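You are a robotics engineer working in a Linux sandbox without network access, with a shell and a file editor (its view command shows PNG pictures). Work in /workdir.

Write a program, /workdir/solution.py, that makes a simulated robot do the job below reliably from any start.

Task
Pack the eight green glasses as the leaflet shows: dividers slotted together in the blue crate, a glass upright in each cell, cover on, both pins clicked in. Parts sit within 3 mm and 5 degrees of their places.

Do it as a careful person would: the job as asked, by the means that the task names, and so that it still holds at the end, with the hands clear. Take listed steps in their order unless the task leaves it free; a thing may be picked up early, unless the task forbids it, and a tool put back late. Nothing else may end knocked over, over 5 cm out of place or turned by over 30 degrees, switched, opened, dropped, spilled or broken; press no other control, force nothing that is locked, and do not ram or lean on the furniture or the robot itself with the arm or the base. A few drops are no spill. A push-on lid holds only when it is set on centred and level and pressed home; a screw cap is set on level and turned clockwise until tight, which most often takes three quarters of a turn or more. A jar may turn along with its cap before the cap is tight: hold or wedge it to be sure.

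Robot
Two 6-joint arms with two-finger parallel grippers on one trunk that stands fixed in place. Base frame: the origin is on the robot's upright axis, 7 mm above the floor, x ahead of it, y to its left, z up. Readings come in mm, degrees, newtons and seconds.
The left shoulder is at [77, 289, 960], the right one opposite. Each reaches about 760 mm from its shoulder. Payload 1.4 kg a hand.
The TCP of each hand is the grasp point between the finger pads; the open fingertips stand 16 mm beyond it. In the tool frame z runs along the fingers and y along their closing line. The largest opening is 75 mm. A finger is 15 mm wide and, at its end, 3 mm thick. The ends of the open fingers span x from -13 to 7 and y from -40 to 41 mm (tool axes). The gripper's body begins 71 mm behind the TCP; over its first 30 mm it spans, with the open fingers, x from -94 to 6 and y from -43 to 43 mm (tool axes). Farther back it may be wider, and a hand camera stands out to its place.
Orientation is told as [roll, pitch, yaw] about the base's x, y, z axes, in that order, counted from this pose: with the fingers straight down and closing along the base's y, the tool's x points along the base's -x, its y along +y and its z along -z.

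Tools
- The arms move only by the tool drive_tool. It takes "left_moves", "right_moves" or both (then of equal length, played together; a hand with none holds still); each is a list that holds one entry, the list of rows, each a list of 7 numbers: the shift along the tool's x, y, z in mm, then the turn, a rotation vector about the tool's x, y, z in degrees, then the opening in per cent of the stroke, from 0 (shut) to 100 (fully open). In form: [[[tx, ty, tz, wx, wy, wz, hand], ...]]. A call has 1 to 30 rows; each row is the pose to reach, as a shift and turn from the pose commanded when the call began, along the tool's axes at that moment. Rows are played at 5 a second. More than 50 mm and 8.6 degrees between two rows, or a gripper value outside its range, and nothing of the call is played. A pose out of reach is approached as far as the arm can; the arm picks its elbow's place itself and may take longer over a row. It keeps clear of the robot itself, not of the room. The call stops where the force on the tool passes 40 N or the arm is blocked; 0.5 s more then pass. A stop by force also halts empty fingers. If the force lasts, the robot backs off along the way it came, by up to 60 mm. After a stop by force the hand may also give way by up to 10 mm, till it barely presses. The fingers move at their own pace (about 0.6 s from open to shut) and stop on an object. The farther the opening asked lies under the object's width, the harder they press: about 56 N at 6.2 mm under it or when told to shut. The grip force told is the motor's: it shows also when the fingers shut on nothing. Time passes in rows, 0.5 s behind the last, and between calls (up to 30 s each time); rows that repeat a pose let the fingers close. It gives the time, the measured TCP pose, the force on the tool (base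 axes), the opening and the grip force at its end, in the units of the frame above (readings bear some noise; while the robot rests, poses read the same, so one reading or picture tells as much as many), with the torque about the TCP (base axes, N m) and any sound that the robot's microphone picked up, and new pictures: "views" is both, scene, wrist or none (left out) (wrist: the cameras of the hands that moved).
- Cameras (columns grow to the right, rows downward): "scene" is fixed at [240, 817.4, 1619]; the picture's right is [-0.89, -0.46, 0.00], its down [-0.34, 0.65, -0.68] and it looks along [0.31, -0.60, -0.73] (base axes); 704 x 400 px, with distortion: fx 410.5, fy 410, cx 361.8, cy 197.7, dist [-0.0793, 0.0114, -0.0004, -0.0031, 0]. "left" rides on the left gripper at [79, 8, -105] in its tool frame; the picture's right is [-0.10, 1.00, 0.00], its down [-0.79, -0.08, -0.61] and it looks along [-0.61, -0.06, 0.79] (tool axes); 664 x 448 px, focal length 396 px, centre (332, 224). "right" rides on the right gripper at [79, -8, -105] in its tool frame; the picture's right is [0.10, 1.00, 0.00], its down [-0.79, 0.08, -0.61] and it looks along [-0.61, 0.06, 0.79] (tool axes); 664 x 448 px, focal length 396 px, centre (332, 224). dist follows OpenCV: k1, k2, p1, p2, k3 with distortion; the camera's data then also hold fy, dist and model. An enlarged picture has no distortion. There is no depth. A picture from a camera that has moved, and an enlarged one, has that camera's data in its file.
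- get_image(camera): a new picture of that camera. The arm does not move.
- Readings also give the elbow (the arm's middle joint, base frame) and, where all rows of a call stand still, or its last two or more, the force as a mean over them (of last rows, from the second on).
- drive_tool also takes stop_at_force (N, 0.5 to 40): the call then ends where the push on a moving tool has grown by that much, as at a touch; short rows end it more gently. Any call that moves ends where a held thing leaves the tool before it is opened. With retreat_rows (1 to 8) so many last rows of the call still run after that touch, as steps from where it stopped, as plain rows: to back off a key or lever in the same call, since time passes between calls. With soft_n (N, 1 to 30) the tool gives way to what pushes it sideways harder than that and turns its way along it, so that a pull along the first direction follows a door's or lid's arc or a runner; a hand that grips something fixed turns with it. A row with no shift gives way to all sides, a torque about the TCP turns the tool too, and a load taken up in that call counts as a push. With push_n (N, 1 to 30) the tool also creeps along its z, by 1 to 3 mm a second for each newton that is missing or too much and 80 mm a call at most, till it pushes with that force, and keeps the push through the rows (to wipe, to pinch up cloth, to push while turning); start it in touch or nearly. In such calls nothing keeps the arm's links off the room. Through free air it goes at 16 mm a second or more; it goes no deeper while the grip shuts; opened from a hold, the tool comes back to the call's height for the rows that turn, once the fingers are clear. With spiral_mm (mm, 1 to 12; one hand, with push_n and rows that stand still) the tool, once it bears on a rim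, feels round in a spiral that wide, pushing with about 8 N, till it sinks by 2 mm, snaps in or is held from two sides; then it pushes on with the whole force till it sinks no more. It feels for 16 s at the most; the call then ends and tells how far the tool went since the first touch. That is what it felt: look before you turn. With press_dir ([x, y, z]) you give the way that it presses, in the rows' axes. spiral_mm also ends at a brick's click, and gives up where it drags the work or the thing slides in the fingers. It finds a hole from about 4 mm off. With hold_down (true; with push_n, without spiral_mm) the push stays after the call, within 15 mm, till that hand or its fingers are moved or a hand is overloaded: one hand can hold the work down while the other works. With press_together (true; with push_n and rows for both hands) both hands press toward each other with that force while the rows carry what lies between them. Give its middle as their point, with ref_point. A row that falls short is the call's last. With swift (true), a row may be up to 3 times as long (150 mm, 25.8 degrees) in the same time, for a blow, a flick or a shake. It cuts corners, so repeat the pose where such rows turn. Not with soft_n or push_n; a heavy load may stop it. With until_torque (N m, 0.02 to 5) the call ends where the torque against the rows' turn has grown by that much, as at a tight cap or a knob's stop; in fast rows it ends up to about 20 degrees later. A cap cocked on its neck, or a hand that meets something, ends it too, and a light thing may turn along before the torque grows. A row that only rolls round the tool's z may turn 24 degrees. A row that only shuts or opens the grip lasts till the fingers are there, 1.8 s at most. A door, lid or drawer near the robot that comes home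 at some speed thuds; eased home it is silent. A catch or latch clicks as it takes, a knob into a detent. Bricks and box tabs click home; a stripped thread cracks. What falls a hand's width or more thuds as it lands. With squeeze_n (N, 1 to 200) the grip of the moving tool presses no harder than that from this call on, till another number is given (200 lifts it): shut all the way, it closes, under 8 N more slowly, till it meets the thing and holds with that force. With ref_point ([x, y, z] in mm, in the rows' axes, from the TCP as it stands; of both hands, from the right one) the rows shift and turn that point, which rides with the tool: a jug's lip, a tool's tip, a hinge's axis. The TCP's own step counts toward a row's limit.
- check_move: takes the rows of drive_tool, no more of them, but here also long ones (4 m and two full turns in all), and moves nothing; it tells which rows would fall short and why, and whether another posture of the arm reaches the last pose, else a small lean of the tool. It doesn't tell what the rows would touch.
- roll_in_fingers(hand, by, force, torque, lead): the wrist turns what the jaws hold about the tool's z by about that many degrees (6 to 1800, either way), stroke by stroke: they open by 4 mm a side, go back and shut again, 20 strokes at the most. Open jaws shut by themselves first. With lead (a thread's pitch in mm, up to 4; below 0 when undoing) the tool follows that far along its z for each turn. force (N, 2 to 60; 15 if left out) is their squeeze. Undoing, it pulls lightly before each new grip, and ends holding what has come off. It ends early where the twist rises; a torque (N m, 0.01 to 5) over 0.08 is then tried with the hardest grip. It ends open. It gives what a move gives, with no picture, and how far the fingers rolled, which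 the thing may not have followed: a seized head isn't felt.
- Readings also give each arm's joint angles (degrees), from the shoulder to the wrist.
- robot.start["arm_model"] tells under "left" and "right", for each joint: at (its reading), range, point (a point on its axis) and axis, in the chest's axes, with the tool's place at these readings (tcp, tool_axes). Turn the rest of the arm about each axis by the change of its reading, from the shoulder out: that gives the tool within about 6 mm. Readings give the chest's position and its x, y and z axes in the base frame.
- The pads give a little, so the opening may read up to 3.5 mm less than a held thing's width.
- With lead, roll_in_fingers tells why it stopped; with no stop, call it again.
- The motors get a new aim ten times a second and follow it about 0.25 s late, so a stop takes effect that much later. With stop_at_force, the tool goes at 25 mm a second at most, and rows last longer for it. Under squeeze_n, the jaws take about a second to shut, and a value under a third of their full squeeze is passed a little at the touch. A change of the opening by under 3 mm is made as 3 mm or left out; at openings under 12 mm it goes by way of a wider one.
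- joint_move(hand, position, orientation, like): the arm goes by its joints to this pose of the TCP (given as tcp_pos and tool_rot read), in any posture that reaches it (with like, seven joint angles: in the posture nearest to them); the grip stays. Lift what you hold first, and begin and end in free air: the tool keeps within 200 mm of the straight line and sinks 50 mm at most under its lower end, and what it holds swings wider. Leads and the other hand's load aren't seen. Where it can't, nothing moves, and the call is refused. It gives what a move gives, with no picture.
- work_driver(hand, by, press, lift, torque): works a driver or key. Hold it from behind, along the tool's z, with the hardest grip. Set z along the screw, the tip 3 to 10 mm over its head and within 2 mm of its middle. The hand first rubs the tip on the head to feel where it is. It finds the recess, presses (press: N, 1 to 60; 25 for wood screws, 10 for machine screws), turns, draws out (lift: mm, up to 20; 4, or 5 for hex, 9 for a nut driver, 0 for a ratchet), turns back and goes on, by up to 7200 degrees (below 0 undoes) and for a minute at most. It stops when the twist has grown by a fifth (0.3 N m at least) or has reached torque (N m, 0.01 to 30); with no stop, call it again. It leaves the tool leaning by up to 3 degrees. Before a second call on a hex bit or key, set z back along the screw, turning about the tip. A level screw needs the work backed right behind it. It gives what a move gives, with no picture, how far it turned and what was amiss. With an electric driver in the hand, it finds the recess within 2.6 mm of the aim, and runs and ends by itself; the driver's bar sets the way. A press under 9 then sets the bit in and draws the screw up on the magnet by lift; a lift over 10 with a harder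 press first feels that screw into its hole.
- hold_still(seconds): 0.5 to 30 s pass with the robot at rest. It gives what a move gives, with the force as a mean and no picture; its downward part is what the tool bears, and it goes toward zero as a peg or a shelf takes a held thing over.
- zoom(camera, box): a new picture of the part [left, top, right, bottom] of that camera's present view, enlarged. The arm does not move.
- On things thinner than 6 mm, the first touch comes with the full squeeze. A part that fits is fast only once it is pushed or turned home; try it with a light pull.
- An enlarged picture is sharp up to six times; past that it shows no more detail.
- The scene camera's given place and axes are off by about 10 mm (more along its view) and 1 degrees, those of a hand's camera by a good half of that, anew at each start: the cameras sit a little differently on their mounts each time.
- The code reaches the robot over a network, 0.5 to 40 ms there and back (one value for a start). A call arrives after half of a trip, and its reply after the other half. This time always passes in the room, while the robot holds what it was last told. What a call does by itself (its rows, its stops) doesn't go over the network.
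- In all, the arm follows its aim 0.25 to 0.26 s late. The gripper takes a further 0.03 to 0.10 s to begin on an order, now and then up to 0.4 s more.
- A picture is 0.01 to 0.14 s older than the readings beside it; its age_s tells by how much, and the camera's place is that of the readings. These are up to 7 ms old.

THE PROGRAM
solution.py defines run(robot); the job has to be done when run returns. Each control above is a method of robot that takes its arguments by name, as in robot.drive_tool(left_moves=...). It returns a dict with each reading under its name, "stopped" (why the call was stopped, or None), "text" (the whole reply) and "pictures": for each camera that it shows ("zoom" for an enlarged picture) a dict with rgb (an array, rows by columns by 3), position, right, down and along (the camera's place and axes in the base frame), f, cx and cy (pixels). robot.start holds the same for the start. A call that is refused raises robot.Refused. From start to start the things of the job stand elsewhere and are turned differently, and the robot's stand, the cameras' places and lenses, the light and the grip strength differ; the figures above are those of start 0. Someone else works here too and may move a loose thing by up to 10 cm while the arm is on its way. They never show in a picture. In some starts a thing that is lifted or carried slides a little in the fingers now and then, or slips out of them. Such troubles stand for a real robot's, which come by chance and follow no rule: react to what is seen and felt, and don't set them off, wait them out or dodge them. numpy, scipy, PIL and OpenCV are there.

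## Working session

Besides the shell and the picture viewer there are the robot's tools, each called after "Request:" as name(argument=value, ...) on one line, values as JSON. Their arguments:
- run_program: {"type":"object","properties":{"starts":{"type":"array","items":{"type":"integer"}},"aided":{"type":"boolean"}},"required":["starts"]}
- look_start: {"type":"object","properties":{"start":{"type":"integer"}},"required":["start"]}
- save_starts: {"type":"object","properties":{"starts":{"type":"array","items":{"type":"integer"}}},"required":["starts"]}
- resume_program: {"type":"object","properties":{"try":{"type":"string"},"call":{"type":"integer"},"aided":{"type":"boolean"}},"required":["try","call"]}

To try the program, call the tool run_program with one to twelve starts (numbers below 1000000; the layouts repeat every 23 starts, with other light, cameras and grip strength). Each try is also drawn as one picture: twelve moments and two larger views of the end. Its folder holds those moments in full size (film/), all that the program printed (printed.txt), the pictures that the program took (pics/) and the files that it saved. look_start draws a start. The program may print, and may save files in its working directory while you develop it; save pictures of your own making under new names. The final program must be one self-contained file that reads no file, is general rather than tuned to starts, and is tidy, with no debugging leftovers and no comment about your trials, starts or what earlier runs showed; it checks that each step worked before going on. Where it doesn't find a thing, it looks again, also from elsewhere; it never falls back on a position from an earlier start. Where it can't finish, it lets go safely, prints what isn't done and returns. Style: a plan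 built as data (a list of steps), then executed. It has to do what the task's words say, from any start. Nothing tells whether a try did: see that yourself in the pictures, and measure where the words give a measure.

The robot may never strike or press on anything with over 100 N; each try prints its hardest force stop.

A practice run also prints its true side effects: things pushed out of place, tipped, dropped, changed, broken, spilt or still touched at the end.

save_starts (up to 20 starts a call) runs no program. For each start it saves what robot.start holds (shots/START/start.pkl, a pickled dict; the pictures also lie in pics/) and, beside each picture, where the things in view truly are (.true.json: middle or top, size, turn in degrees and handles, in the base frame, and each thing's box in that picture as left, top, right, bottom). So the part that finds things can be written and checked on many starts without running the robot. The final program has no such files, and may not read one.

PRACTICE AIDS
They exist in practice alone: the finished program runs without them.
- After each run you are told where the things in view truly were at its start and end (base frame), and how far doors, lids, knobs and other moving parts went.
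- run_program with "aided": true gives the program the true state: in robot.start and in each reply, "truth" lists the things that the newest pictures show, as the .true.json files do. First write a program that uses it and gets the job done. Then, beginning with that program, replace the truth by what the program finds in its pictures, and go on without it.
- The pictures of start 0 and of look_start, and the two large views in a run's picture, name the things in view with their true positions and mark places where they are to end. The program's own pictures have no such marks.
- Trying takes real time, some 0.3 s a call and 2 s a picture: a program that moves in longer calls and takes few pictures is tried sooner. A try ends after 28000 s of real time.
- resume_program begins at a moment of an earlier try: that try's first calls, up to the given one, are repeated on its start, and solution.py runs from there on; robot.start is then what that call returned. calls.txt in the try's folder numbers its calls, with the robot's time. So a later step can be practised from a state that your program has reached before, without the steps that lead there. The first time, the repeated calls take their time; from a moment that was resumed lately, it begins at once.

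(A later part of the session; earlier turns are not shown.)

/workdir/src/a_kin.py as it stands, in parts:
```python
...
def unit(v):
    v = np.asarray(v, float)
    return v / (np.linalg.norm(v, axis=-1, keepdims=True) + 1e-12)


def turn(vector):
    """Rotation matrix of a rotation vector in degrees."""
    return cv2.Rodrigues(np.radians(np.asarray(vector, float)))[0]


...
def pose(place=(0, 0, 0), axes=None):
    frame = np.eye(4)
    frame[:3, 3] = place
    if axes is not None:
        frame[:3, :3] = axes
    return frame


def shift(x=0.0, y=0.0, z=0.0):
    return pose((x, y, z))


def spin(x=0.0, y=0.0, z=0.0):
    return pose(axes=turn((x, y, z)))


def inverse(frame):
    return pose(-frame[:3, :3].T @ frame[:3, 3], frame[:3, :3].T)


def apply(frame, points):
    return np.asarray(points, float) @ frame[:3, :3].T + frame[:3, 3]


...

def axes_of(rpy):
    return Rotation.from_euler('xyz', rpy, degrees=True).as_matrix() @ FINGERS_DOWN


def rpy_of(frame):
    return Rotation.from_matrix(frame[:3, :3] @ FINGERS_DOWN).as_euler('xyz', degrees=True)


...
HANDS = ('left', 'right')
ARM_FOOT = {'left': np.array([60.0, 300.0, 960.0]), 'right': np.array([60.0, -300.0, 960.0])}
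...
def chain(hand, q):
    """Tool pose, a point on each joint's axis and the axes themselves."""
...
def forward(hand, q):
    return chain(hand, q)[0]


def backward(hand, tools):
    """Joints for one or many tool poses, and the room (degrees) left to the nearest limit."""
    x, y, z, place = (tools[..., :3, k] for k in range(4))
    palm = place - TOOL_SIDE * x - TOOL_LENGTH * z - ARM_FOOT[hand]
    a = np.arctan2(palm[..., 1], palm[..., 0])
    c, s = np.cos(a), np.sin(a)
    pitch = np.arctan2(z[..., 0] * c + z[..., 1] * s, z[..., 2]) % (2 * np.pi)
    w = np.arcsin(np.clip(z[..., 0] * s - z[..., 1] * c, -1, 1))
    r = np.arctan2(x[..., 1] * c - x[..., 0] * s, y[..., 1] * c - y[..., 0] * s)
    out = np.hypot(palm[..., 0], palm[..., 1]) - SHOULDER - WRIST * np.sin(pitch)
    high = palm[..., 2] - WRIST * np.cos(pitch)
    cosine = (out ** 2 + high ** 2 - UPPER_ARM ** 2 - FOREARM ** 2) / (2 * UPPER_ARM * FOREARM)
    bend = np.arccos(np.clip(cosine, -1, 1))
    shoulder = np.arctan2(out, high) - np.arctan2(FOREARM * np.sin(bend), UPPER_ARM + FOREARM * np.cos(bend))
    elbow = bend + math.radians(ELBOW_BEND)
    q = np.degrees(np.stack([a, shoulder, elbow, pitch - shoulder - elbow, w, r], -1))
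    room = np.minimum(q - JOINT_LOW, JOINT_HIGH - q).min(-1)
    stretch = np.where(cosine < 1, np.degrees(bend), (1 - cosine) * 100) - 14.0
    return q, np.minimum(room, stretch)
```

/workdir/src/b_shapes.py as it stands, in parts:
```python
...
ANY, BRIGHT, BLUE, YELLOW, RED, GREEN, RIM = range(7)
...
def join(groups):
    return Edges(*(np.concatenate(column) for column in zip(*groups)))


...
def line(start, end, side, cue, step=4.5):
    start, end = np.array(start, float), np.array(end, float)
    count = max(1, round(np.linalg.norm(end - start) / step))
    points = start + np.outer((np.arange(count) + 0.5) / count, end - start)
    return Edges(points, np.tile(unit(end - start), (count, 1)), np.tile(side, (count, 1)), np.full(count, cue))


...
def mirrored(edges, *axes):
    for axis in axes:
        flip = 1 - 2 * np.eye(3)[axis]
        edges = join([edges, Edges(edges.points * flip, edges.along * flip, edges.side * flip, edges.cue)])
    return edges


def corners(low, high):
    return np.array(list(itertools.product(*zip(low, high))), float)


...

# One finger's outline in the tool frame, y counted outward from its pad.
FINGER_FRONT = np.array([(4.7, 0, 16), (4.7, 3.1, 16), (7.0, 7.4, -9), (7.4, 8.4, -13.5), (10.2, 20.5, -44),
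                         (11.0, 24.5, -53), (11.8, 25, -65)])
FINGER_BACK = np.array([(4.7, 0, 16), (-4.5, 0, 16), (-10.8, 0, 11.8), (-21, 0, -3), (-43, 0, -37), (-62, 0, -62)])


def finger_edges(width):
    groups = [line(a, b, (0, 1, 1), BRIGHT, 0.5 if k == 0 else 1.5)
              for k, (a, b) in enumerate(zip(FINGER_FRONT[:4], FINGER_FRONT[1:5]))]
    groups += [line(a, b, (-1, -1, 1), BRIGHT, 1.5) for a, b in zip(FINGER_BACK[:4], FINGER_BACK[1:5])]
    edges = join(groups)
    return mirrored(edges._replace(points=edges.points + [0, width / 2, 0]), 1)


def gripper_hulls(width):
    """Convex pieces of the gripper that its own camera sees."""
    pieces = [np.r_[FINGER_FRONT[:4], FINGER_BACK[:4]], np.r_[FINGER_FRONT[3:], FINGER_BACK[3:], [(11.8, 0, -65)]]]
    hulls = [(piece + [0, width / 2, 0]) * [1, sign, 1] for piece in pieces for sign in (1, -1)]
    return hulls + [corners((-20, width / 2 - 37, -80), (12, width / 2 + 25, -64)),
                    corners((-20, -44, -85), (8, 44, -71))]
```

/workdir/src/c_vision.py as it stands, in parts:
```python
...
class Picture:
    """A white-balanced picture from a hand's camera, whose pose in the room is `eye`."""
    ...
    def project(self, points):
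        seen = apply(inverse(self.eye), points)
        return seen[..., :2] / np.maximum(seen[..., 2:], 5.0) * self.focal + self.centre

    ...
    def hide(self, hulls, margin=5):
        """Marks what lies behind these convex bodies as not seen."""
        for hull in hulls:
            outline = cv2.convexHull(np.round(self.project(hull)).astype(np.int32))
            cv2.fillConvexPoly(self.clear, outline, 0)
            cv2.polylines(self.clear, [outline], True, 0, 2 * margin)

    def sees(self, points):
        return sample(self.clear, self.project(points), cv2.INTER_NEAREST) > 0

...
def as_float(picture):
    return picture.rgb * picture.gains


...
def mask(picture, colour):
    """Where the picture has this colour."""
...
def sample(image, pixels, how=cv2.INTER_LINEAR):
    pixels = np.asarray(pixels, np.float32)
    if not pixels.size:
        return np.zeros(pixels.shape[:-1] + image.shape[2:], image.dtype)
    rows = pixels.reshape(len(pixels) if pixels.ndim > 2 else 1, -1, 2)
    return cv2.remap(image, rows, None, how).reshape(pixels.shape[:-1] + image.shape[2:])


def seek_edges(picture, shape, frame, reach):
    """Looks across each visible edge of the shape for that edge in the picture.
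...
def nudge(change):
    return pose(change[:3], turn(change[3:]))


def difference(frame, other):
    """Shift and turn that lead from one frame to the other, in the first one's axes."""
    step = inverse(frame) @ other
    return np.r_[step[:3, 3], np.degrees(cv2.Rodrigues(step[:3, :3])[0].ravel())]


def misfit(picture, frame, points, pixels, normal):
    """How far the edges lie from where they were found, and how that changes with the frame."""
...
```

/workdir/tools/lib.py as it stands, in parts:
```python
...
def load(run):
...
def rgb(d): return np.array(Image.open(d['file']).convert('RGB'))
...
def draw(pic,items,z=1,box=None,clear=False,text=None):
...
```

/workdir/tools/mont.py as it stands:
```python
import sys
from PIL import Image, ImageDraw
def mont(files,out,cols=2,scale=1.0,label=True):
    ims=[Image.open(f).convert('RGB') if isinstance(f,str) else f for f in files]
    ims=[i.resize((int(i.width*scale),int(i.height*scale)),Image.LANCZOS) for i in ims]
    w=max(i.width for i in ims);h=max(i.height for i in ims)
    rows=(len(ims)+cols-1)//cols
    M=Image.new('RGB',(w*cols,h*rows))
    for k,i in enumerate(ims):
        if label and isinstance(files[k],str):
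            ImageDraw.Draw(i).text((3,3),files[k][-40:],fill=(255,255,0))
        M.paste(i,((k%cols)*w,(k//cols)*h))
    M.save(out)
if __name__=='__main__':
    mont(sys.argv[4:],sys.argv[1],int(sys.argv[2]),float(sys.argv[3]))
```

View /workdir/view/a.png

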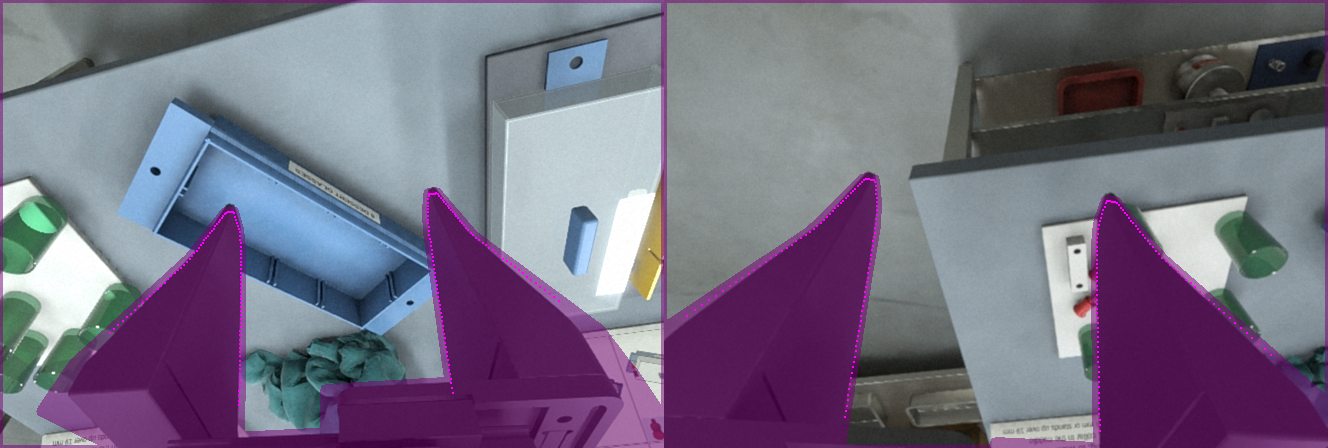

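```bash
cd /workdir && cat > tools/t_fing2.py <<'EOF'
import lib
from lib import *
MOUNT={'left':pose((78.76,6.52,-104.81),turn((-28.44,-31.38,91.77))),'right':pose((79.5,-7.53,-105.55),turn((-30.56,-27.72,81.10)))}
M0=MOUNT['left'];M=pose(M0[:3,3]+[4.27,.54,-5.67],turn((-.31,0,-.3))@M0[:3,:3])
def back(uv,n,X):
    d=M[:3,:3]@np.array([(uv[0]-331.5)/396.5,(uv[1]-223.5)/396.5,1]); return M[:3,3]+d*((X-M[:3,3])@n)/(d@n)
n=np.array([1,0,.0945]);X=np.array([6,0,16.])
F=np.array([back(u,n,X) for u in [(230.7,188.3),(222.5,188.5),(195,226.5),(186,239),(100,319),(76,342),(54,376)]]);F[:,1]=-F[:,1]-37.5;print(F)
print([back(u,n,X) for u in [(622,355),(533,357),(340,370),(158,425),(260,420)]])
F[0]=(6,0,16);lib.FINGER_FRONT[:]=F;lib.FINGER_BACK[:,0]+=1.3
pics=[]
for s in sorted(map(int,os.listdir('shots'))):
    st=pickle.load(open(f'shots/{s}/start.pkl','rb'))
    pics+=[(h,Picture(st['pictures'][h],MOUNT[h],(1,1,1)),75) for h in HANDS]
free=[(lib.FINGER_FRONT,i,1) for i in (1,2,3,4)]+[(lib.FINGER_FRONT,1,2)]+[(lib.FINGER_BACK,i,0) for i in (2,3,4)]
def seg(X,E): return np.array([np.linalg.norm(E.points-x,axis=1).argmin() for x in X])
T=[None]*len(pics)
for it in range(5):
    E=finger_edges(75);sh=lambda eye:E;res=[];A=[];b=[]
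    dE=[]
    for a,i,j in free:
        a[i,j]+=1e-4;dE.append((finger_edges(75).points-E.points)/1e-4);a[i,j]-=1e-4
    dE=np.array(dE)
    for k,(h,p,w) in enumerate(pics):
        f=max((fit([p],sh,np.eye(4),(10,10,10,.5,.5,.5),(20,12,8,5,3,2),start=pose(MOUNT[h][:3,2]*d)) for d in (-12,0,12)),key=lambda f:f.share)
        res.append([f.share,*difference(MOUNT[h],inverse(f.frame)@MOUNT[h])])
        if f.share>.6:
            e=seek_edges(p,sh,f.frame,2.5);er,J=misfit(p,f.frame,*e[:3]);G=np.einsum('knj,nj->nk',dE[:,seg(e[0],E)],J[:,:3])
            w=1/(1+er**2);J=np.r_[J*w[:,None],np.diag([.1,.1,.1,3,3,3])];G=np.r_[G*w[:,None],np.zeros((6,len(free)))];er=np.r_[er*w,-difference(np.eye(4),f.frame)*[.1,.1,.1,3,3,3]]
            N=np.eye(len(J))-J@np.linalg.pinv(J);A.append(N@G);b.append(N@er)
    x=np.linalg.lstsq(np.concatenate(A),np.concatenate(b),rcond=None)[0]
    for (a,i,j),d in zip(free,x):a[i,j]+=d
    res=np.array(res);g=res[res[:,0]>.6];print(x,len(g),g.mean(0),g.std(0))
print(np.sort(res[:,0]));print(lib.FINGER_FRONT,lib.FINGER_BACK);print(g[:,1:].min(0),g[:,1:].max(0))
EOF
python tools/t_fing2.py
```

```text
[[  6.01   0.02  15.85]
 [  5.98   3.26  16.26]
 [  8.43   6.02  -9.75]
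 [  9.09   6.75 -16.71]
 [ 12.14  17.48 -48.96]
 [ 12.78  19.56 -55.77]
 [ 13.62  19.19 -64.68]]
[array([ 13.88,  55.09, -67.43]), array([ 13.82,  39.19, -66.75]), array([ 13.86,   2.52, -67.18]), array([ 14.74, -30.06, -76.49]), array([ 14.74, -11.68, -76.53])]
[-0.19 -0.49 -0.02 -0.59  0.01  0.48 -0.56 -0.36] 41 [ 0.87  0.41 -1.68  1.44 -0.08 -0.   -0.05] [0.03 2.98 2.76 6.75 0.38 0.32 0.41]
[-0.11 -0.07 -0.04 -0.08  0.12  0.15 -0.12 -0.05] 39 [ 0.94  0.41 -1.22  1.78  0.04  0.   -0.06] [0.03 2.7  2.7  6.92 0.41 0.4  0.38]
[-0.04  0.    0.    0.01  0.13  0.04 -0.02  0.02] 40 [ 0.95  0.5  -1.2   1.73  0.04  0.03 -0.05] [0.02 2.7  2.75 6.86 0.43 0.43 0.37]
[-0.02  0.01  0.01  0.02  0.08  0.02  0.    0.01] 40 [ 0.95  0.51 -1.27  1.75  0.05  0.02 -0.05] [0.03 2.67 2.71 6.87 0.42 0.44 0.37]
[-0.01  0.01  0.01  0.01  0.06  0.01  0.01  0.01] 40 [ 0.95  0.51 -1.3   1.75  0.04  0.02 -0.05] [0.03 2.68 2.71 6.87 0.42 0.44 0.37]
[0.13 0.37 0.4  0.41 0.44 0.46 0.5  0.51 0.87 0.9  0.91 0.92 0.92 0.93 0.93 0.93 0.93 0.94 0.94 0.94 0.94 0.95 0.95 0.95 0.95 0.95 0.95 0.95 0.96 0.96 0.96 0.96 0.96 0.96 0.97 0.97 0.97 0.97 0.98
 0.98 0.98 0.98 0.98 0.98 0.99 0.99 0.99 1.  ]
[[  6.     0.    16.  ]
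 [  5.98   2.89  16.66]
 [  8.43   5.48  -9.75]
 [  9.09   6.71 -16.71]
 [ 12.14  16.84 -48.96]
 [ 12.78  19.56 -55.77]
 [ 13.62  19.19 -64.68]] [[  6.     0.    16.  ]
 [ -3.2    0.    16.  ]
 [ -8.8    0.    11.8 ]
 [-20.4    0.    -3.  ]
 [-42.07   0.   -37.  ]
 [-60.7    0.   -62.  ]]
[ -6.13  -7.85 -12.12  -0.7   -0.78  -0.8 ] [ 5.42  4.65 14.92  1.04  0.89  0.49]
```

```bash
cd /workdir && python - <<'EOF'
s=open('src/b_shapes.py').read()
i=s.index("# One finger's outline")
s=s[:i]+'''# One finger's outline in the tool frame, y counted outward from its pad.
FINGER_FRONT = np.array([(4.6, 0, 15.3), (4.6, 2.9, 16), (7.0, 5.5, -10.4), (7.7, 6.7, -17.4), (10.7, 16.8, -49.7),
                         (11.4, 19.6, -56.5), (12.4, 19.4, -67)])
FINGER_BACK = np.array([(4.6, 0, 15.3), (-4.6, 0, 15.3), (-10.2, 0, 11.1), (-21.8, 0, -3.7), (-43.5, 0, -37.7),
                        (-62, 0, -63)])
STROKE = 75.0


def finger_edges(width):
    groups = [line(a, b, (0, 1, 1), BRIGHT, 0.5 if k == 0 else 1.5)
              for k, (a, b) in enumerate(zip(FINGER_FRONT[:4], FINGER_FRONT[1:5]))]
    groups += [line(a, b, (-1, -1, 1), BRIGHT, 1.5) for a, b in zip(FINGER_BACK[:4], FINGER_BACK[1:5])]
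    edges = join(groups)
    return mirrored(edges._replace(points=edges.points + [0, width / 2, 0]), 1)


def gripper_hulls(width):
    """Convex pieces of the gripper that its own camera sees."""
    pieces = [np.r_[FINGER_FRONT[:4], FINGER_BACK[:4]], np.r_[FINGER_FRONT[3:], FINGER_BACK[3:], [(12.4, 0, -67)]]]
    hulls = [(piece + [0, width / 2, 0]) * [1, sign, 1] for piece in pieces for sign in (1, -1)]
    return hulls + [corners((-20, width / 2 - 36, -80), (12.6, width / 2 + 19, -67.5)),
                    corners((-20, -35, -85), (13.4, 44, -77))]


@lru_cache(maxsize=None)
def gripper_balls(width):
    """The hand as balls (x, y, z, radius) in the tool frame."""
    balls = []
    for z in (15, 10, 4, -4, -12, -22, -35, -50, -65):
        front, thick = (np.interp(-z, -FINGER_FRONT[1:, 2], FINGER_FRONT[1:, k]) for k in (0, 1))
        back = np.interp(-z, -FINGER_BACK[1:, 2], FINGER_BACK[1:, 0])
        balls += [(x, sign * (width / 2 + y), z, 0) for x in (front, (2 * front + back) / 3, back)
                  for y in (0, thick) for sign in (1, -1)]
    balls += [(x, y, -82, 15) for x in (-82, -42, 0) for y in (-32, 0, 32)]
    return np.array(balls + [(92, 0, -120, 26), (50, 0, -135, 15), (-44, 0, -125, 32), (-44, 0, -166, 36)])
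'''
open('src/b_shapes.py','w').write(s)
EOF
cat > src/d_arm.py <<'EOF'

# ---------------------------------------------------------------- one arm

class Trouble(Exception):
    """A step did not go as planned."""


STIFFNESS = np.radians([80.0, 80.0, 80.0, 10.0, 10.0, 10.0])  # N m per degree
# What makes the hand lie elsewhere than it is read: the foot's shift and tilt, the joints' offsets,
# the sag of three joints under their load, the first joint's play and the fingers' seat.
USUAL_ERRORS = np.r_[np.zeros(11), 0.03, 0.05, 0.25, -0.75, np.zeros(6)]
ERROR_SPREAD = np.r_[[5.0] * 3, [0.6] * 2, [1.0] * 3, [3.0] * 3, 0.02, 0.03, 0.15, 0.3, [1.0] * 3, [0.4] * 3]
Sighting = namedtuple('Sighting', 'joints lag crate weight')


def weight_torques(hand, joints):
    """The arm's own weight on shoulder, elbow and wrist, in N m."""
    _, at, axes = chain(hand, joints)
    places = np.array([(at[1] + at[2]) / 2, (at[2] + at[3]) / 2, 0.25 * at[3] + 0.75 * at[4] - 55 * axes[4],
                       at[4] + 55 * axes[5]])
    weights = np.array([1.47, 0.98, 0.47, 1.1]) * 0.00981
    out = np.array([axes[1, 1], -axes[1, 0], 0.0])
    return np.array([weights[k:] @ (places[k:] - at[k + 1]) @ out for k in range(3)])


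def true_pose(hand, joints, lag, errors):
    true = joints + errors[5:11] + np.clip(lag, -0.35, 0.35) * np.r_[errors[14], [-0.08] * 5]
    true[1:4] += errors[11:14] * weight_torques(hand, joints)
    foot = pose(ARM_FOOT[hand] + errors[:3], turn((errors[3], errors[4], 0))) @ pose(-ARM_FOOT[hand])
    return foot @ forward(hand, true) @ nudge(errors[15:])


def camera_pose(data):
    left, _, right = np.linalg.svd(np.array([data['right'], data['down'], data['along']]).T)
    return pose(data['position'], left @ right)


def eased(length):
    """Shares of a way that is `length` full rows long, with a gentle start and end."""
    steps = np.r_[0.4, np.ones(max(0, math.ceil(length - 1.1))), 0.5, 0.2] if length > 0.6 else np.ones(1)
    return np.cumsum(steps) / steps.sum()


class Arm:
    """Moves one hand to true poses in the room and takes its pictures."""

    def __init__(self, robot, hand):
        self.robot, self.hand = robot, hand
        self.errors, self.room = USUAL_ERRORS.copy(), np.eye(4)
        self.read(robot.start)
        self.aim, self.opening = self.reading, self.width
        self.told_mount = inverse(self.reading) @ camera_pose(robot.start['pictures'][hand])
        self.mount = self.told_mount
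        self.greys = []
        self.held, self.hold = None, np.eye(4)

    def read(self, reply):
        self.reading = pose(reply[self.hand + '_tcp_pos'], axes_of(reply[self.hand + '_tool_rot']))
        self.width = reply[self.hand + '_gripper_width']
        self.heard = reply.get('text', '')

    @property
    def joints(self):
        return backward(self.hand, self.reading)[0]

    @property
    def lag(self):
        return backward(self.hand, self.aim)[0] - self.joints

    @property
    def tool(self):
        return self.room @ true_pose(self.hand, self.joints, self.lag, self.errors)

    def tool_at(self, joints):
        return self.room @ true_pose(self.hand, joints, np.zeros(6), self.errors)

    def reach(self, tools):
        """Roughly the joints for many true poses, and the room left to the arm's limits."""
        foot = self.room @ pose(ARM_FOOT[self.hand] + self.errors[:3], turn((*self.errors[3:5], 0)))
        offsets = self.errors[5:11] + np.r_[0, self.errors[11:14] * [10, 5, 0.5], 0, 0]
        return backward(self.hand, pose(ARM_FOOT[self.hand]) @ inverse(foot) @ tools, offsets)

    def joints_for(self, goal):
        joints = self.reach(goal)[0]
        for _ in range(3):
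            joints = joints + self.reach(goal)[0] - self.reach(self.tool_at(joints))[0]
        return joints

    def jump(self, aim):
        """Goes by the joints, in free air; after it the commanded pose is known exactly."""
        self.read(self.robot.joint_move(hand=self.hand, position=aim[:3, 3].tolist(),
                                        orientation=rpy_of(aim).tolist()))
        self.aim = aim

    def play(self, aims, **options):
        """Commands these poses, one to a row."""
        path = [self.aim]
        for aim in aims:
            start, step = path[-1], difference(path[-1], aim)
            parts = max(1, math.ceil(max(np.linalg.norm(step[:3]) / 48, np.linalg.norm(step[3:]) / 8.3)))
            path += [start @ nudge(step * (k + 1) / parts) for k in range(parts)]
        opening = float(np.clip(100 * self.opening / STROKE, 0, 100))
        for first in range(1, len(path), 30):
            rows = [difference(self.aim, aim).tolist() + [opening] for aim in path[first:first + 30]]
            reply = self.robot.drive_tool(**{self.hand + '_moves': [rows]}, **options)
            self.read(reply)
            self.aim = path[first:first + 30][-1]
            if reply['stopped']:
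                self.aim = self.reading
                raise Trouble(f'the {self.hand} arm was stopped: {reply["stopped"]}')

    def follow(self, way):
        self.play([forward(self.hand, joints) for joints in way])

    def slide(self, goal, pace=12.0, trim=0.0):
        """Goes straight to a true pose, `pace` mm a row; `trim` is added to the joints' commands."""
        start = self.tool_at(backward(self.hand, self.aim)[0] - trim)
        step = difference(start, goal)
        length = max(np.linalg.norm(step[:3]) / pace, np.linalg.norm(step[3:]) / 5)
        self.follow([self.joints_for(start @ nudge(step * share)) + trim for share in eased(length)])

    def grip(self, width, **options):
        rows = 2 + int(abs(width - self.width) / 20)
        self.opening = width
        self.play([self.aim] * rows, **options)

    def picture(self, box=None):
        if box is None:
            data = self.robot.get_image(camera=self.hand)['pictures'][self.hand]
            self.reading = camera_pose(data) @ inverse(self.told_mount)
            grey = np.median(np.asarray(data['rgb'])[-10:, 260:400].reshape(-1, 3), 0) + 1.0
            self.greys.append(grey / grey.mean())
        else:
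            data = self.robot.zoom(camera=self.hand, box=box)['pictures']['zoom']
        turned = inverse(self.reading @ self.told_mount) @ camera_pose(data)
        picture = Picture(data, self.tool @ self.mount @ turned, 1 / np.median(self.greys, 0))
        picture.hide([apply(self.tool, hull) for hull in gripper_hulls(self.width)])
        return picture

    def find_fingers(self):
        """Learns from the open fingers' outline how the camera sits on the hand."""
        picture = self.picture()
        picture.eye, picture.clear[:] = self.told_mount, 1
        edges = finger_edges(self.width)
        starts = [pose(self.told_mount[:3, :3] @ offset)
                  for offset in itertools.product((0, -4, 4), (0, -4, 4), (0, -10, 10))]
        for start in starts:
            found = fit([picture], lambda eye: edges, np.eye(4), (8, 8, 8, 0.3, 0.3, 0.3), (16, 10, 6, 3, 2), start)
            if found.share > 0.82:
                self.mount = inverse(found.frame) @ self.told_mount
                return True
        return False

    def sighting(self, picture, found):
        spread = np.linalg.inv(found.sureness) * 0.36 + np.diag([0.3, 0.3, 0.3, 0.06, 0.06, 0.06]) ** 2
        return Sighting(self.joints, self.lag, self.mount @ inverse(picture.eye) @ found.frame,
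                        np.linalg.cholesky(np.linalg.inv(spread)).T)

    def calibrate(self, sightings):
        """Finds the arm's errors with which all sightings show one level crate; gives it and the worst miss."""
        def seen(errors):
            return [true_pose(self.hand, s.joints, s.lag, errors) @ s.crate for s in sightings]

        first = levelled(seen(self.errors)[-1])

        def crate(x):
            return first @ nudge([*x[-4:-1], 0, 0, x[-1]])

        def misses(x):
            return [difference(crate(x), frame) for frame in seen(USUAL_ERRORS + x[:-4] * ERROR_SPREAD)]

        def cost(x):
            return np.concatenate([s.weight @ miss for s, miss in zip(sightings, misses(x))] + [x[:-4]])

        x = np.r_[(self.errors - USUAL_ERRORS) / ERROR_SPREAD, np.zeros(4)]
        for _ in range(3):
            now = cost(x)
            slopes = np.array([(cost(x + step) - now) / 0.01 for step in 0.01 * np.eye(len(x))]).T
            x -= np.linalg.lstsq(slopes, now, rcond=None)[0]
        self.errors = USUAL_ERRORS + x[:-4] * ERROR_SPREAD
        return crate(x), max(np.linalg.norm(miss[:3]) for miss in misses(x))
EOF
python - <<'EOF'
s=open('/workdir/src/a_kin.py').read()
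s=s.replace('''def backward(hand, tools):''','''def backward(hand, tools, offsets=np.zeros(6)):''')
s=s.replace('''pitch - shoulder - elbow, w, r], -1))''','''pitch - shoulder - elbow, w, r], -1)) - offsets''')
s=s.replace('''(1 - cosine) * 100) - 14.0''','''(1 - cosine) * 100) - offsets[2] - 12.0''')
s=s.replace('''def axes_of(rpy):''','''def heading(frame):
    return math.degrees(math.atan2(frame[1, 0], frame[0, 0]))


def tilt(frame):
    return math.degrees(math.acos(np.clip(frame[2, 2], -1, 1)))


def levelled(frame):
    return pose(frame[:3, 3]) @ spin(z=heading(frame))


def axes_of(rpy):''')
open('/workdir/src/a_kin.py','w').write(s)
EOF
python - <<'EOF'
import pickle
log=pickle.load(open('/workdir/runs/006_start3/log.pkl','rb'))
import numpy as np
k=0
for i,(n,kw,r) in enumerate(log):
    if n=='zoom' and k<1: print(kw,r['pictures'],log[i-1][2]['pictures']);k+=1
log=pickle.load(open('/workdir/runs/008_start2/log.pkl','rb'))
seen=set()
for n,kw,r in log:
    if r.get('stopped') and r['stopped'] not in seen: seen.add(r['stopped']);print(n,r['stopped'],'|',r['text'][:500])
print([r['text'][:300] for n,kw,r in log if n=='drive_tool'][1])
EOF
```

```text
{'camera': 'left', 'box': [251.9776412272908, 48.182928456155096, 417.9776412272908, 160.18292845615508]} {'zoom': {'position': array([372.5, 169.8, 976. ]), 'right': array([ 0.4946,  0.8688, -0.0243]), 'down': array([ 0.7688, -0.4243,  0.4784]), 'along': array([ 0.4054, -0.2554, -0.8778]), 'f': 1585.8, 'cx': 320.0, 'cy': 703.2, 'age_s': 0.04}} {'left': {'position': array([372.5, 169.8, 976. ]), 'right': array([ 0.4946,  0.8688, -0.0243]), 'down': array([ 0.7688, -0.4243,  0.4784]), 'along': array([ 0.4054, -0.2554, -0.8778]), 'f': 396.5, 'cx': 332.0, 'cy': 224.0, 'age_s': 0.043}}
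time_s: 3.8
left_tcp_pos: [413.7, 16.3, 881.8]
left_tool_rot: [0.0, -0.2, -0.1]
left_ft_force: [-1.0, 1.5, 0.3]
left_mean force: [-1.6, 1.35, -0.29]
left_wrist_torque: [-0.04, 0.0, -0.04]
left_gripper_width: 0.0
left_gripper_force: 45.2
left_joint angles: [35.5, 54.8, 0.0, 46.6, 78.4, 90.2, 35.4]
le
```

```bash
cd /workdir && python - <<'EOF'
s=open('src/d_arm.py').read()
s=s.replace('''        turned = inverse(self.reading @ self.told_mount) @ camera_pose(data)
''','').replace('self.mount @ turned,','self.mount,')
open('src/d_arm.py','w').write(s)
EOF
cat > src/e_find.py <<'EOF'

# ---------------------------------------------------------------- finding things

class Grid:
    """Level cells over the reach of the arms."""

    def __init__(self, cell):
        self.cell, self.corner = cell, np.array([100.0, -900.0])
        self.xy = np.stack(np.meshgrid(np.arange(100, 920, cell), np.arange(-900, 900, cell), indexing='ij'), -1)

    def level(self, height):
        return np.concatenate([self.xy, np.full(self.xy.shape[:2] + (1,), height)], -1).astype(np.float32)

    def at(self, values, points):
        cells = (np.asarray(points)[..., :2] - self.corner) / self.cell
        return sample(values.astype(np.float32), cells[..., ::-1])

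    def flatten(self, picture, image, height):
        """The image as it would lie on a level plane, and where that plane is seen."""
        local = inverse(picture.eye)
        lens = np.array([[picture.focal, 0, picture.centre[0]], [0, picture.focal, picture.centre[1]], [0, 0, 1]])
        warp = lens @ np.c_[local[:3, 1] * self.cell, local[:3, 0] * self.cell, apply(local, [*self.corner, height])]
        flat, seen = (cv2.warpPerspective(np.float32(source), warp, self.xy.shape[1::-1],
                                          flags=cv2.WARP_INVERSE_MAP | cv2.INTER_LINEAR)
                      for source in (image, picture.clear))
        seen *= apply(local, self.level(height))[..., 2] > 0
        return flat * seen, seen


COARSE, FINE = Grid(4.0), Grid(2.0)


def find_crate(picture, table, shape, slack):
    """The best fit of the crate; `slack` is how many degrees the camera may be off."""
    blue, seen = COARSE.flatten(picture, mask(picture, 'blue'), table + 30)
    votes = blue - 0.4 * seen
    spots = np.stack(np.meshgrid(*[np.arange(-50, 51) * COARSE.cell] * 2, indexing='ij'), -1)
    guesses = []
    for yaw in range(0, 180, 6):
        beyond = (abs(spots @ turn((0, 0, yaw))[:2, :2]) - [CRATE_LENGTH, CRATE_WIDTH]).max(-1)
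        score = cv2.filter2D(votes, -1, np.float32(2 * (beyond < 0)) - (beyond < 16), borderType=cv2.BORDER_CONSTANT)
        best = np.unravel_index(score.argmax(), score.shape)
        guesses.append((score[best], shift(*COARSE.xy[best], table) @ spin(z=yaw)))
    score, guess = max(guesses, key=lambda pair: pair[0])
    if score < 400:
        return None
    toward = unit(picture.eye[:3, 3] - guess[:3, 3])
    freedom = (40, 40, 40, slack, slack, 10)
    for along, yaw, nearer in itertools.product((0, -16, 16), (0, -5, 5), (0, -22, 22)):
        start = pose(nearer * toward) @ guess @ shift(along) @ spin(z=yaw)
        found = fit([picture], shape, guess, freedom, (20, 14, 10, 7, 5, 3.5, 2.5, 2.5), start)
        if found.share > 0.68 and found.count > 90:
            return found
    return None
EOF
cat > tools/t_crate.py <<'EOF'
from lib import *
class FakeArm(Arm):
    def __init__(s,log,ds,h):
        s.hand=h;s.errors,s.room=USUAL_ERRORS.copy(),np.eye(4);s.read(log[0][2]);s.told_mount=inverse(s.reading)@camera_pose(log[0][2]['pictures'][h]);s.mount=s.told_mount;s.greys=[];s.robot=s;s.log=log;s.held=None
    def at(s,d):
        s.d=d;s.read(d['state']);kw=[l[1] for l in s.log[:d['i']] if l[0]=='joint_move' and l[1]['hand']==s.hand and 'refused' not in l[2]][-1]
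        s.aim=pose(kw['position'],axes_of(kw['orientation']));return s
    def get_image(s,camera): return {'pictures':{camera:{**s.d['p'],'rgb':rgb(s.d)}}}
if __name__=='__main__':
  OUT={};ims=[]
  for run in sorted(glob.glob('runs/009*')):
    log,ds=load(run)
    for h in HANDS:
        A=FakeArm(log,ds,h);dd=[d for d in ds if d['cam']==h and d['i']>0];t=time.time()
        ff=[]
        for d in dd[7:12]:
            ff.append(A.at(d).find_fingers())
            if ff[-1]: break
        sh=[];S=[]
        for d in dd[:3]+dd[7:17]:
            p=A.at(d).picture();f=find_crate(p,740,EMPTY_CRATE,6);sh.append(f.share if f else 0)
            if f: S.append(A.sighting(p,f))
            elif len(ims)<6 and d not in dd[1:3]: ims.append(draw(p,[],clear=True,text=d['file']))
        t1=time.time();C,w=A.calibrate(S);C,w=A.calibrate(S)
        tr=[t for t in dd[7]['truth'] if 'blue glass' in t['name']][0]
        print(run[-7:],h,len(ff),np.array(sh),'worst %.1f'%w,C[:3,3]-tr['centre']+[0,0,23],'t %.1f %.1f'%(t1-t,time.time()-t1))
        OUT[run,h]=(A.errors,A.mount,C)
  pickle.dump(OUT,open('/tmp/cal009.pkl','wb'))
  if ims: mont(ims,'view/a.png',3,.66)
EOF
sed -i 's/d not in dd\[1:3\]/d["i"] not in (dd[1]["i"],dd[2]["i"])/' tools/t_crate.py; python tools/t_crate.py
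```

```text
_start1 left 1 [0.87 0.96 0.99 0.88 0.81 0.86 0.88 0.84 0.72 0.72 0.91 0.91 0.82] worst 295.8 [ 18.52   3.48 182.52] t 2.1 0.3
_start1 right 1 [0.84 0.88 1.   0.99 0.9  0.85 0.91 0.88 0.97 0.96 0.89 0.83 0.87] worst 62.9 [ 44.13  20.28 298.59] t 2.1 0.3
start11 left 1 [0.88 0.91 0.9  0.93 0.95 0.87 0.92 0.98 0.96 0.97 0.87 0.78 0.74] worst 1.8 [-9.85 -5.55  6.2 ] t 2.4 0.3
start11 right 1 [0.95 0.96 0.92 0.94 0.93 0.76 0.93 0.97 0.88 0.91 0.76 0.84 0.  ] worst 286.9 [ -26.45 -257.54  345.73] t 2.2 0.3
start13 left 1 [0.96 0.9  0.92 0.8  0.9  0.96 0.96 0.91 0.81 0.97 0.97 0.86 0.88] worst 1.2 [  2.14 -10.96   1.14] t 2.2 0.3
start13 right 1 [0.97 0.   0.   0.84 1.   0.98 0.9  0.98 0.99 0.98 1.   0.   0.  ] worst 1.9 [-6.16 -3.73  3.35] t 2.0 0.2
start14 left 1 [0.92 0.85 0.91 0.86 0.91 0.93 0.95 0.91 0.94 0.98 0.95 0.89 0.84] worst 1.0 [2.79 0.09 1.4 ] t 2.3 0.3
start14 right 1 [0.98 0.   1.   0.95 0.81 0.99 0.92 0.82 0.95 0.87 0.94 0.98 0.82] worst 3.8 [2.8  5.72 0.56] t 2.0 0.3
start15 left 2 [0.97 0.   0.   0.88 0.92 0.98 0.9  0.97 0.   0.   0.   0.  ] worst 0.4 [-6.66  1.06  4.51] t 3.3 0.1
start15 right 1 [0.   0.9  1.   0.99 0.93 0.88 0.85 0.95 0.97 0.72 0.79 1.   0.92] worst 29.1 [-4.04 -3.12  6.63] t 1.9 0.3
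_start4 left 1 [0.94 0.95 0.99 0.95 0.9  0.98 0.93 1.   0.88 0.99 0.98 0.95 0.94] worst 2.2 [-5.27  3.66  3.62] t 1.8 0.3
_start4 right 1 [0.   0.   0.   0.88 0.95 0.89 0.92 0.93 0.91 0.94 0.95 0.   0.  ] worst 0.6 [-4.65  0.5   0.36] t 1.9 0.2
_start6 left 2 [0.88 0.94 0.91 0.89 0.94 0.95 0.93 0.83 0.92 0.93 0.97 0.99 0.91] worst 1.4 [8.57 3.62 2.19] t 2.3 0.3
_start6 right 1 [0.94 0.95 0.99 0.97 0.8  0.83 0.88 0.82 0.87 0.81 0.97 0.81 0.83] worst 85.7 [ -47.16 -119.3    23.62] t 2.1 0.3
_start7 left 1 [0.88 0.88 0.7  0.9  0.85 0.93 0.79 0.94 0.87 0.9  0.84 0.87 0.9 ] worst 5.6 [ 7.2   0.18 -0.03] t 2.1 0.3
_start7 right 1 [0.96 0.   0.   0.85 0.78 0.98 0.8  0.95 0.96 0.96 0.89 0.69 0.76] worst 23.1 [-15.74  10.92  11.13] t 2.8 0.2
```

```bash
cd /workdir && python - <<'EOF'
s=open('src/d_arm.py').read()
s=s.replace('''    def sighting(self, picture, found):
        spread = np.linalg.inv(found.sureness) * 0.36 + np.diag([0.3, 0.3, 0.3, 0.06, 0.06, 0.06]) ** 2
''','''    def sighting(self, picture, found):
        spread = np.linalg.inv(found.sureness) * 0.5 + np.diag([0.3, 0.3, 0.3, 0.06, 0.06, 0.06]) ** 2
''')
s=s.replace('''            return [difference(crate(x), frame) for frame in seen(USUAL_ERRORS + x[:-4] * ERROR_SPREAD)]''','''            return [difference(facing(crate(x), frame), frame) for frame in seen(USUAL_ERRORS + x[:-4] * ERROR_SPREAD)]''')
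open('src/d_arm.py','w').write(s)
s=open('src/a_kin.py').read()
s=s.replace('''def axes_of(rpy):''','''def facing(frame, other):
    """The frame, or its twin half a turn round, whichever points the other's way."""
    return frame if frame[:3, 0] @ other[:3, 0] >= 0 else frame * [-1, -1, 1, 1]


def axes_of(rpy):''')
open('src/a_kin.py','w').write(s)
s=open('tools/t_crate.py').read()
s=s.replace("        OUT[run,h]","""        if w>2: print('   ',[np.round(difference(facing(C,F),F)[:3]).tolist() for F in [true_pose(h,s.joints,s.lag,A.errors)@s.crate for s in S]],{tuple(t['centre']) for d in dd[:17] for t in d['truth'] if 'blue glass' in t['name']})
        OUT[run,h]""")
open('tools/t_crate.py','w').write(s)
EOF
python tools/t_crate.py | sed 's/\[[01]\.[^]]*\] worst/worst/; s/\.0\b//g'
```

```text
_start1 left 1 worst 3.7 [ 5.41 -3.66 -1.81] t 2 0.3
    [[1, -0, -0], [0, -3, 1], [-1, 2, 3], [0, -1, -0], [0, -1, -1], [1, -0, -0], [0, -0, -0], [1, -0, -0], [-2, 0, 0], [3, -0, 2], [3, -1, 0], [2, -0, 1], [1, 2, 1]] {(477, -85, 755)}
_start1 right 1 worst 1.5 [ -3.86 -12.57   4.39] t 1.9 0.3
start11 left 1 worst 1.8 [-9.87 -5.54  6.24] t 2.2 0.3
start11 right 1 worst 5.2 [ 0.18  3.71 -1.68] t 2 0.3
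    [[0, 0, 1], [1, 1, 1], [0, -4, 4], [-1, 1, 0], [0, -0, -0], [0, -0, 0], [-0, -0, 0], [0, 0, 0], [-0, 0, 0], [0, -1, -0], [0, -4, 4], [-0, 0, 0]] {(513, 107, 757)}
start13 left 1 worst 1.2 [  2.07 -10.95   1.25] t 1.9 0.3
start13 right 1 worst 2 [-6.18 -3.69  3.25] t 1.8 0.2
start14 left 1 worst 1.1 [2.77 0.14 1.41] t 2.1 0.3
start14 right 1 worst 3.8 [2.83 5.79 0.49] t 1.8 0.3
    [[0, 1, 2], [-2, 2, 3], [-0, -0, -0], [1, -0, -0], [-1, -0, 0], [-1, -0, -0], [0, -0, -0], [-0, -0, -0], [1, 0, -0], [0, 0, 0], [0, 0, -0], [-0, -0, 2]] {(425, 174, 765)}
start15 left 2 worst 0.4 [-6.66  1.12  4.46] t 3.2 0.1
start15 right 1 worst 29.3 [-3.9  -3.02  6.15] t 1.9 0.3
    [[-0, 1, -0], [-1, -0, -1], [-0, 1, 0], [-1, -0, 0], [-1, -1, 1], [-0, -1, 1], [1, -1, 0], [-0, -0, 0], [-1, -3, 2], [26, -8, 12], [0, 0, 0], [-1, 1, 1]] {(537, -231, 762)}
_start4 left 1 worst 2.2 [-5.35  3.66  3.71] t 1.9 0.3
    [[-0, -0, -0], [-0, -0, 1], [0, -0, -0], [0, -0, 0], [-0, -0, -0], [0, 0, 0], [0, 0, -0], [1, 0, 0], [0, 0, 0], [0, 0, -0], [1, 0, 0], [0, -1, -0], [-2, 0, -1]] {(397, 205, 762)}
_start4 right 1 worst 0.6 [-4.69  0.47  0.29] t 1.8 0.2
_start6 left 2 worst 1.4 [8.54 3.63 2.18] t 2.4 0.3
_start6 right 1 worst 3.8 [ 1.18 -1.57  3.15] t 2 0.3
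    [[0, -0, 0], [0, 3, 3], [-0, 1, 0], [0, -1, -0], [-0, 0, -0], [0, -1, 1], [-0, 0, 0], [-1, -0, -0], [-1, 1, -0], [-1, 1, -0], [-0, 0, 1], [0, -0, -0], [1, -1, 1]] {(488, 59, 754)}
_start7 left 1 worst 5.7 [ 7.29  0.18 -0.19] t 2 0.3
    [[0, -1, -1], [-1, 1, 1], [-0, 4, 4], [0, -0, -0], [1, -0, -0], [-0, -0, 0], [-0, -0, -0], [-0, 0, 1], [0, -1, 0], [0, -1, -0], [-1, 0, -0], [1, 1, 0], [-0, 0, -1]] {(469, 109, 754)}
_start7 right 1 worst 23.9 [-15.77  10.63  10.11] t 2.7 0.2
    [[-1, 0, 1], [3, 0, -0], [2, -1, -1], [0, 1, 1], [0, 1, -1], [2, -2, -1], [0, 0, -0], [-1, 0, -1], [0, -1, -0], [-24, 3, -0], [4, -1, 0]] {(469, 109, 754)}
```

```bash
cd /workdir && cat >> tools/lib.py <<'EOF'
def drawfit(pic,shape,T,size=(664,448),reach=2.5,text=None,pad=12):
    e=shape(apply(inverse(T),pic.eye[:3,3]));X=apply(T,e.points);vis=pic.sees(X);U=pic.project(X)[vis]
    if not len(U): U=pic.project(X)
    lo=np.maximum(U.min(0)-pad,0);hi=np.minimum(U.max(0)+pad,[664,448]);z=min(np.array(size)/np.maximum(hi-lo,10))
    v=cv2.warpAffine(np.clip(as_float(pic),0,255).astype(np.uint8),np.array([[z,0,-lo[0]*z],[0,z,-lo[1]*z]]),size,flags=cv2.INTER_CUBIC)
    s=seek_edges(pic,shape,T,reach);good=set()
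    if s: er,_=misfit(pic,T,*s[:3]);good={tuple(x) for x in s[0][abs(er)<.4*reach]}
    for u,x in zip(U,e.points[vis]):
        a,b=((u-lo)*z).round().astype(int);v[max(b-1,0):b+1,max(a-1,0):a+1]=(0,255,0) if tuple(x) in good else (255,0,255)
    if text: cv2.putText(v,text,(4,14),0,.45,(255,255,0),1)
    return Image.fromarray(v)
EOF
cat > tools/t_crate2.py <<'EOF'
from t_crate import *
cal=pickle.load(open('/tmp/cal009.pkl','rb'));ims=[]
for run,h,ks in (('runs/009_start7','left',[2]),('runs/009_start11','right',[2,14]),('runs/009_start1','left',[13])):
    log,ds=load(run);A=FakeArm(log,ds,h);A.errors,A.mount,C=cal[run,h];dd=[d for d in ds if d['cam']==h and d['i']>0]
    for k in ks:
        p=A.at(dd[k]).picture();f=find_crate(p,740,EMPTY_CRATE,6);g=fit([p],EMPTY_CRATE,C,(5,5,5,1,1,1),(5,3,2.5))
        print(f.share,difference(facing(C,f.frame),f.frame),np.sqrt(np.diag(np.linalg.inv(f.sureness))),g.share,difference(C,g.frame));ims.append(drawfit(p,EMPTY_CRATE,f.frame))
mont(ims,'view/a.png',2)
EOF
python tools/t_crate2.py
```

```text
0.888268156424581 [-1.06 -0.37 -2.6   0.15  0.31 -0.05] [0.15 0.28 0.44 0.19 0.18 0.08] 0.8879551820728291 [-1.06 -0.38 -2.61  0.15  0.31 -0.04]
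0.9193548387096774 [ 0.47 -3.56  3.63 -0.56 -0.03  0.06] [0.53 2.77 2.71 0.28 0.49 0.4 ] 0.9112903225806451 [-0.27  1.62  1.7   0.4   0.01  0.08]
0.7626459143968871 [ 0.25 -2.99  2.91 -4.39  0.12 -0.03] [0.14 0.31 0.45 0.45 0.16 0.06] 0.8544061302681992 [ 0.22 -0.14  0.38  0.2   0.12 -0.02]
0.975 [2.75 0.85 0.19 0.   0.66 0.18] [0.14 0.15 0.25 0.17 0.08 0.04] 0.83125 [ 1.56  0.79  0.49 -0.07  0.39  0.11]
```

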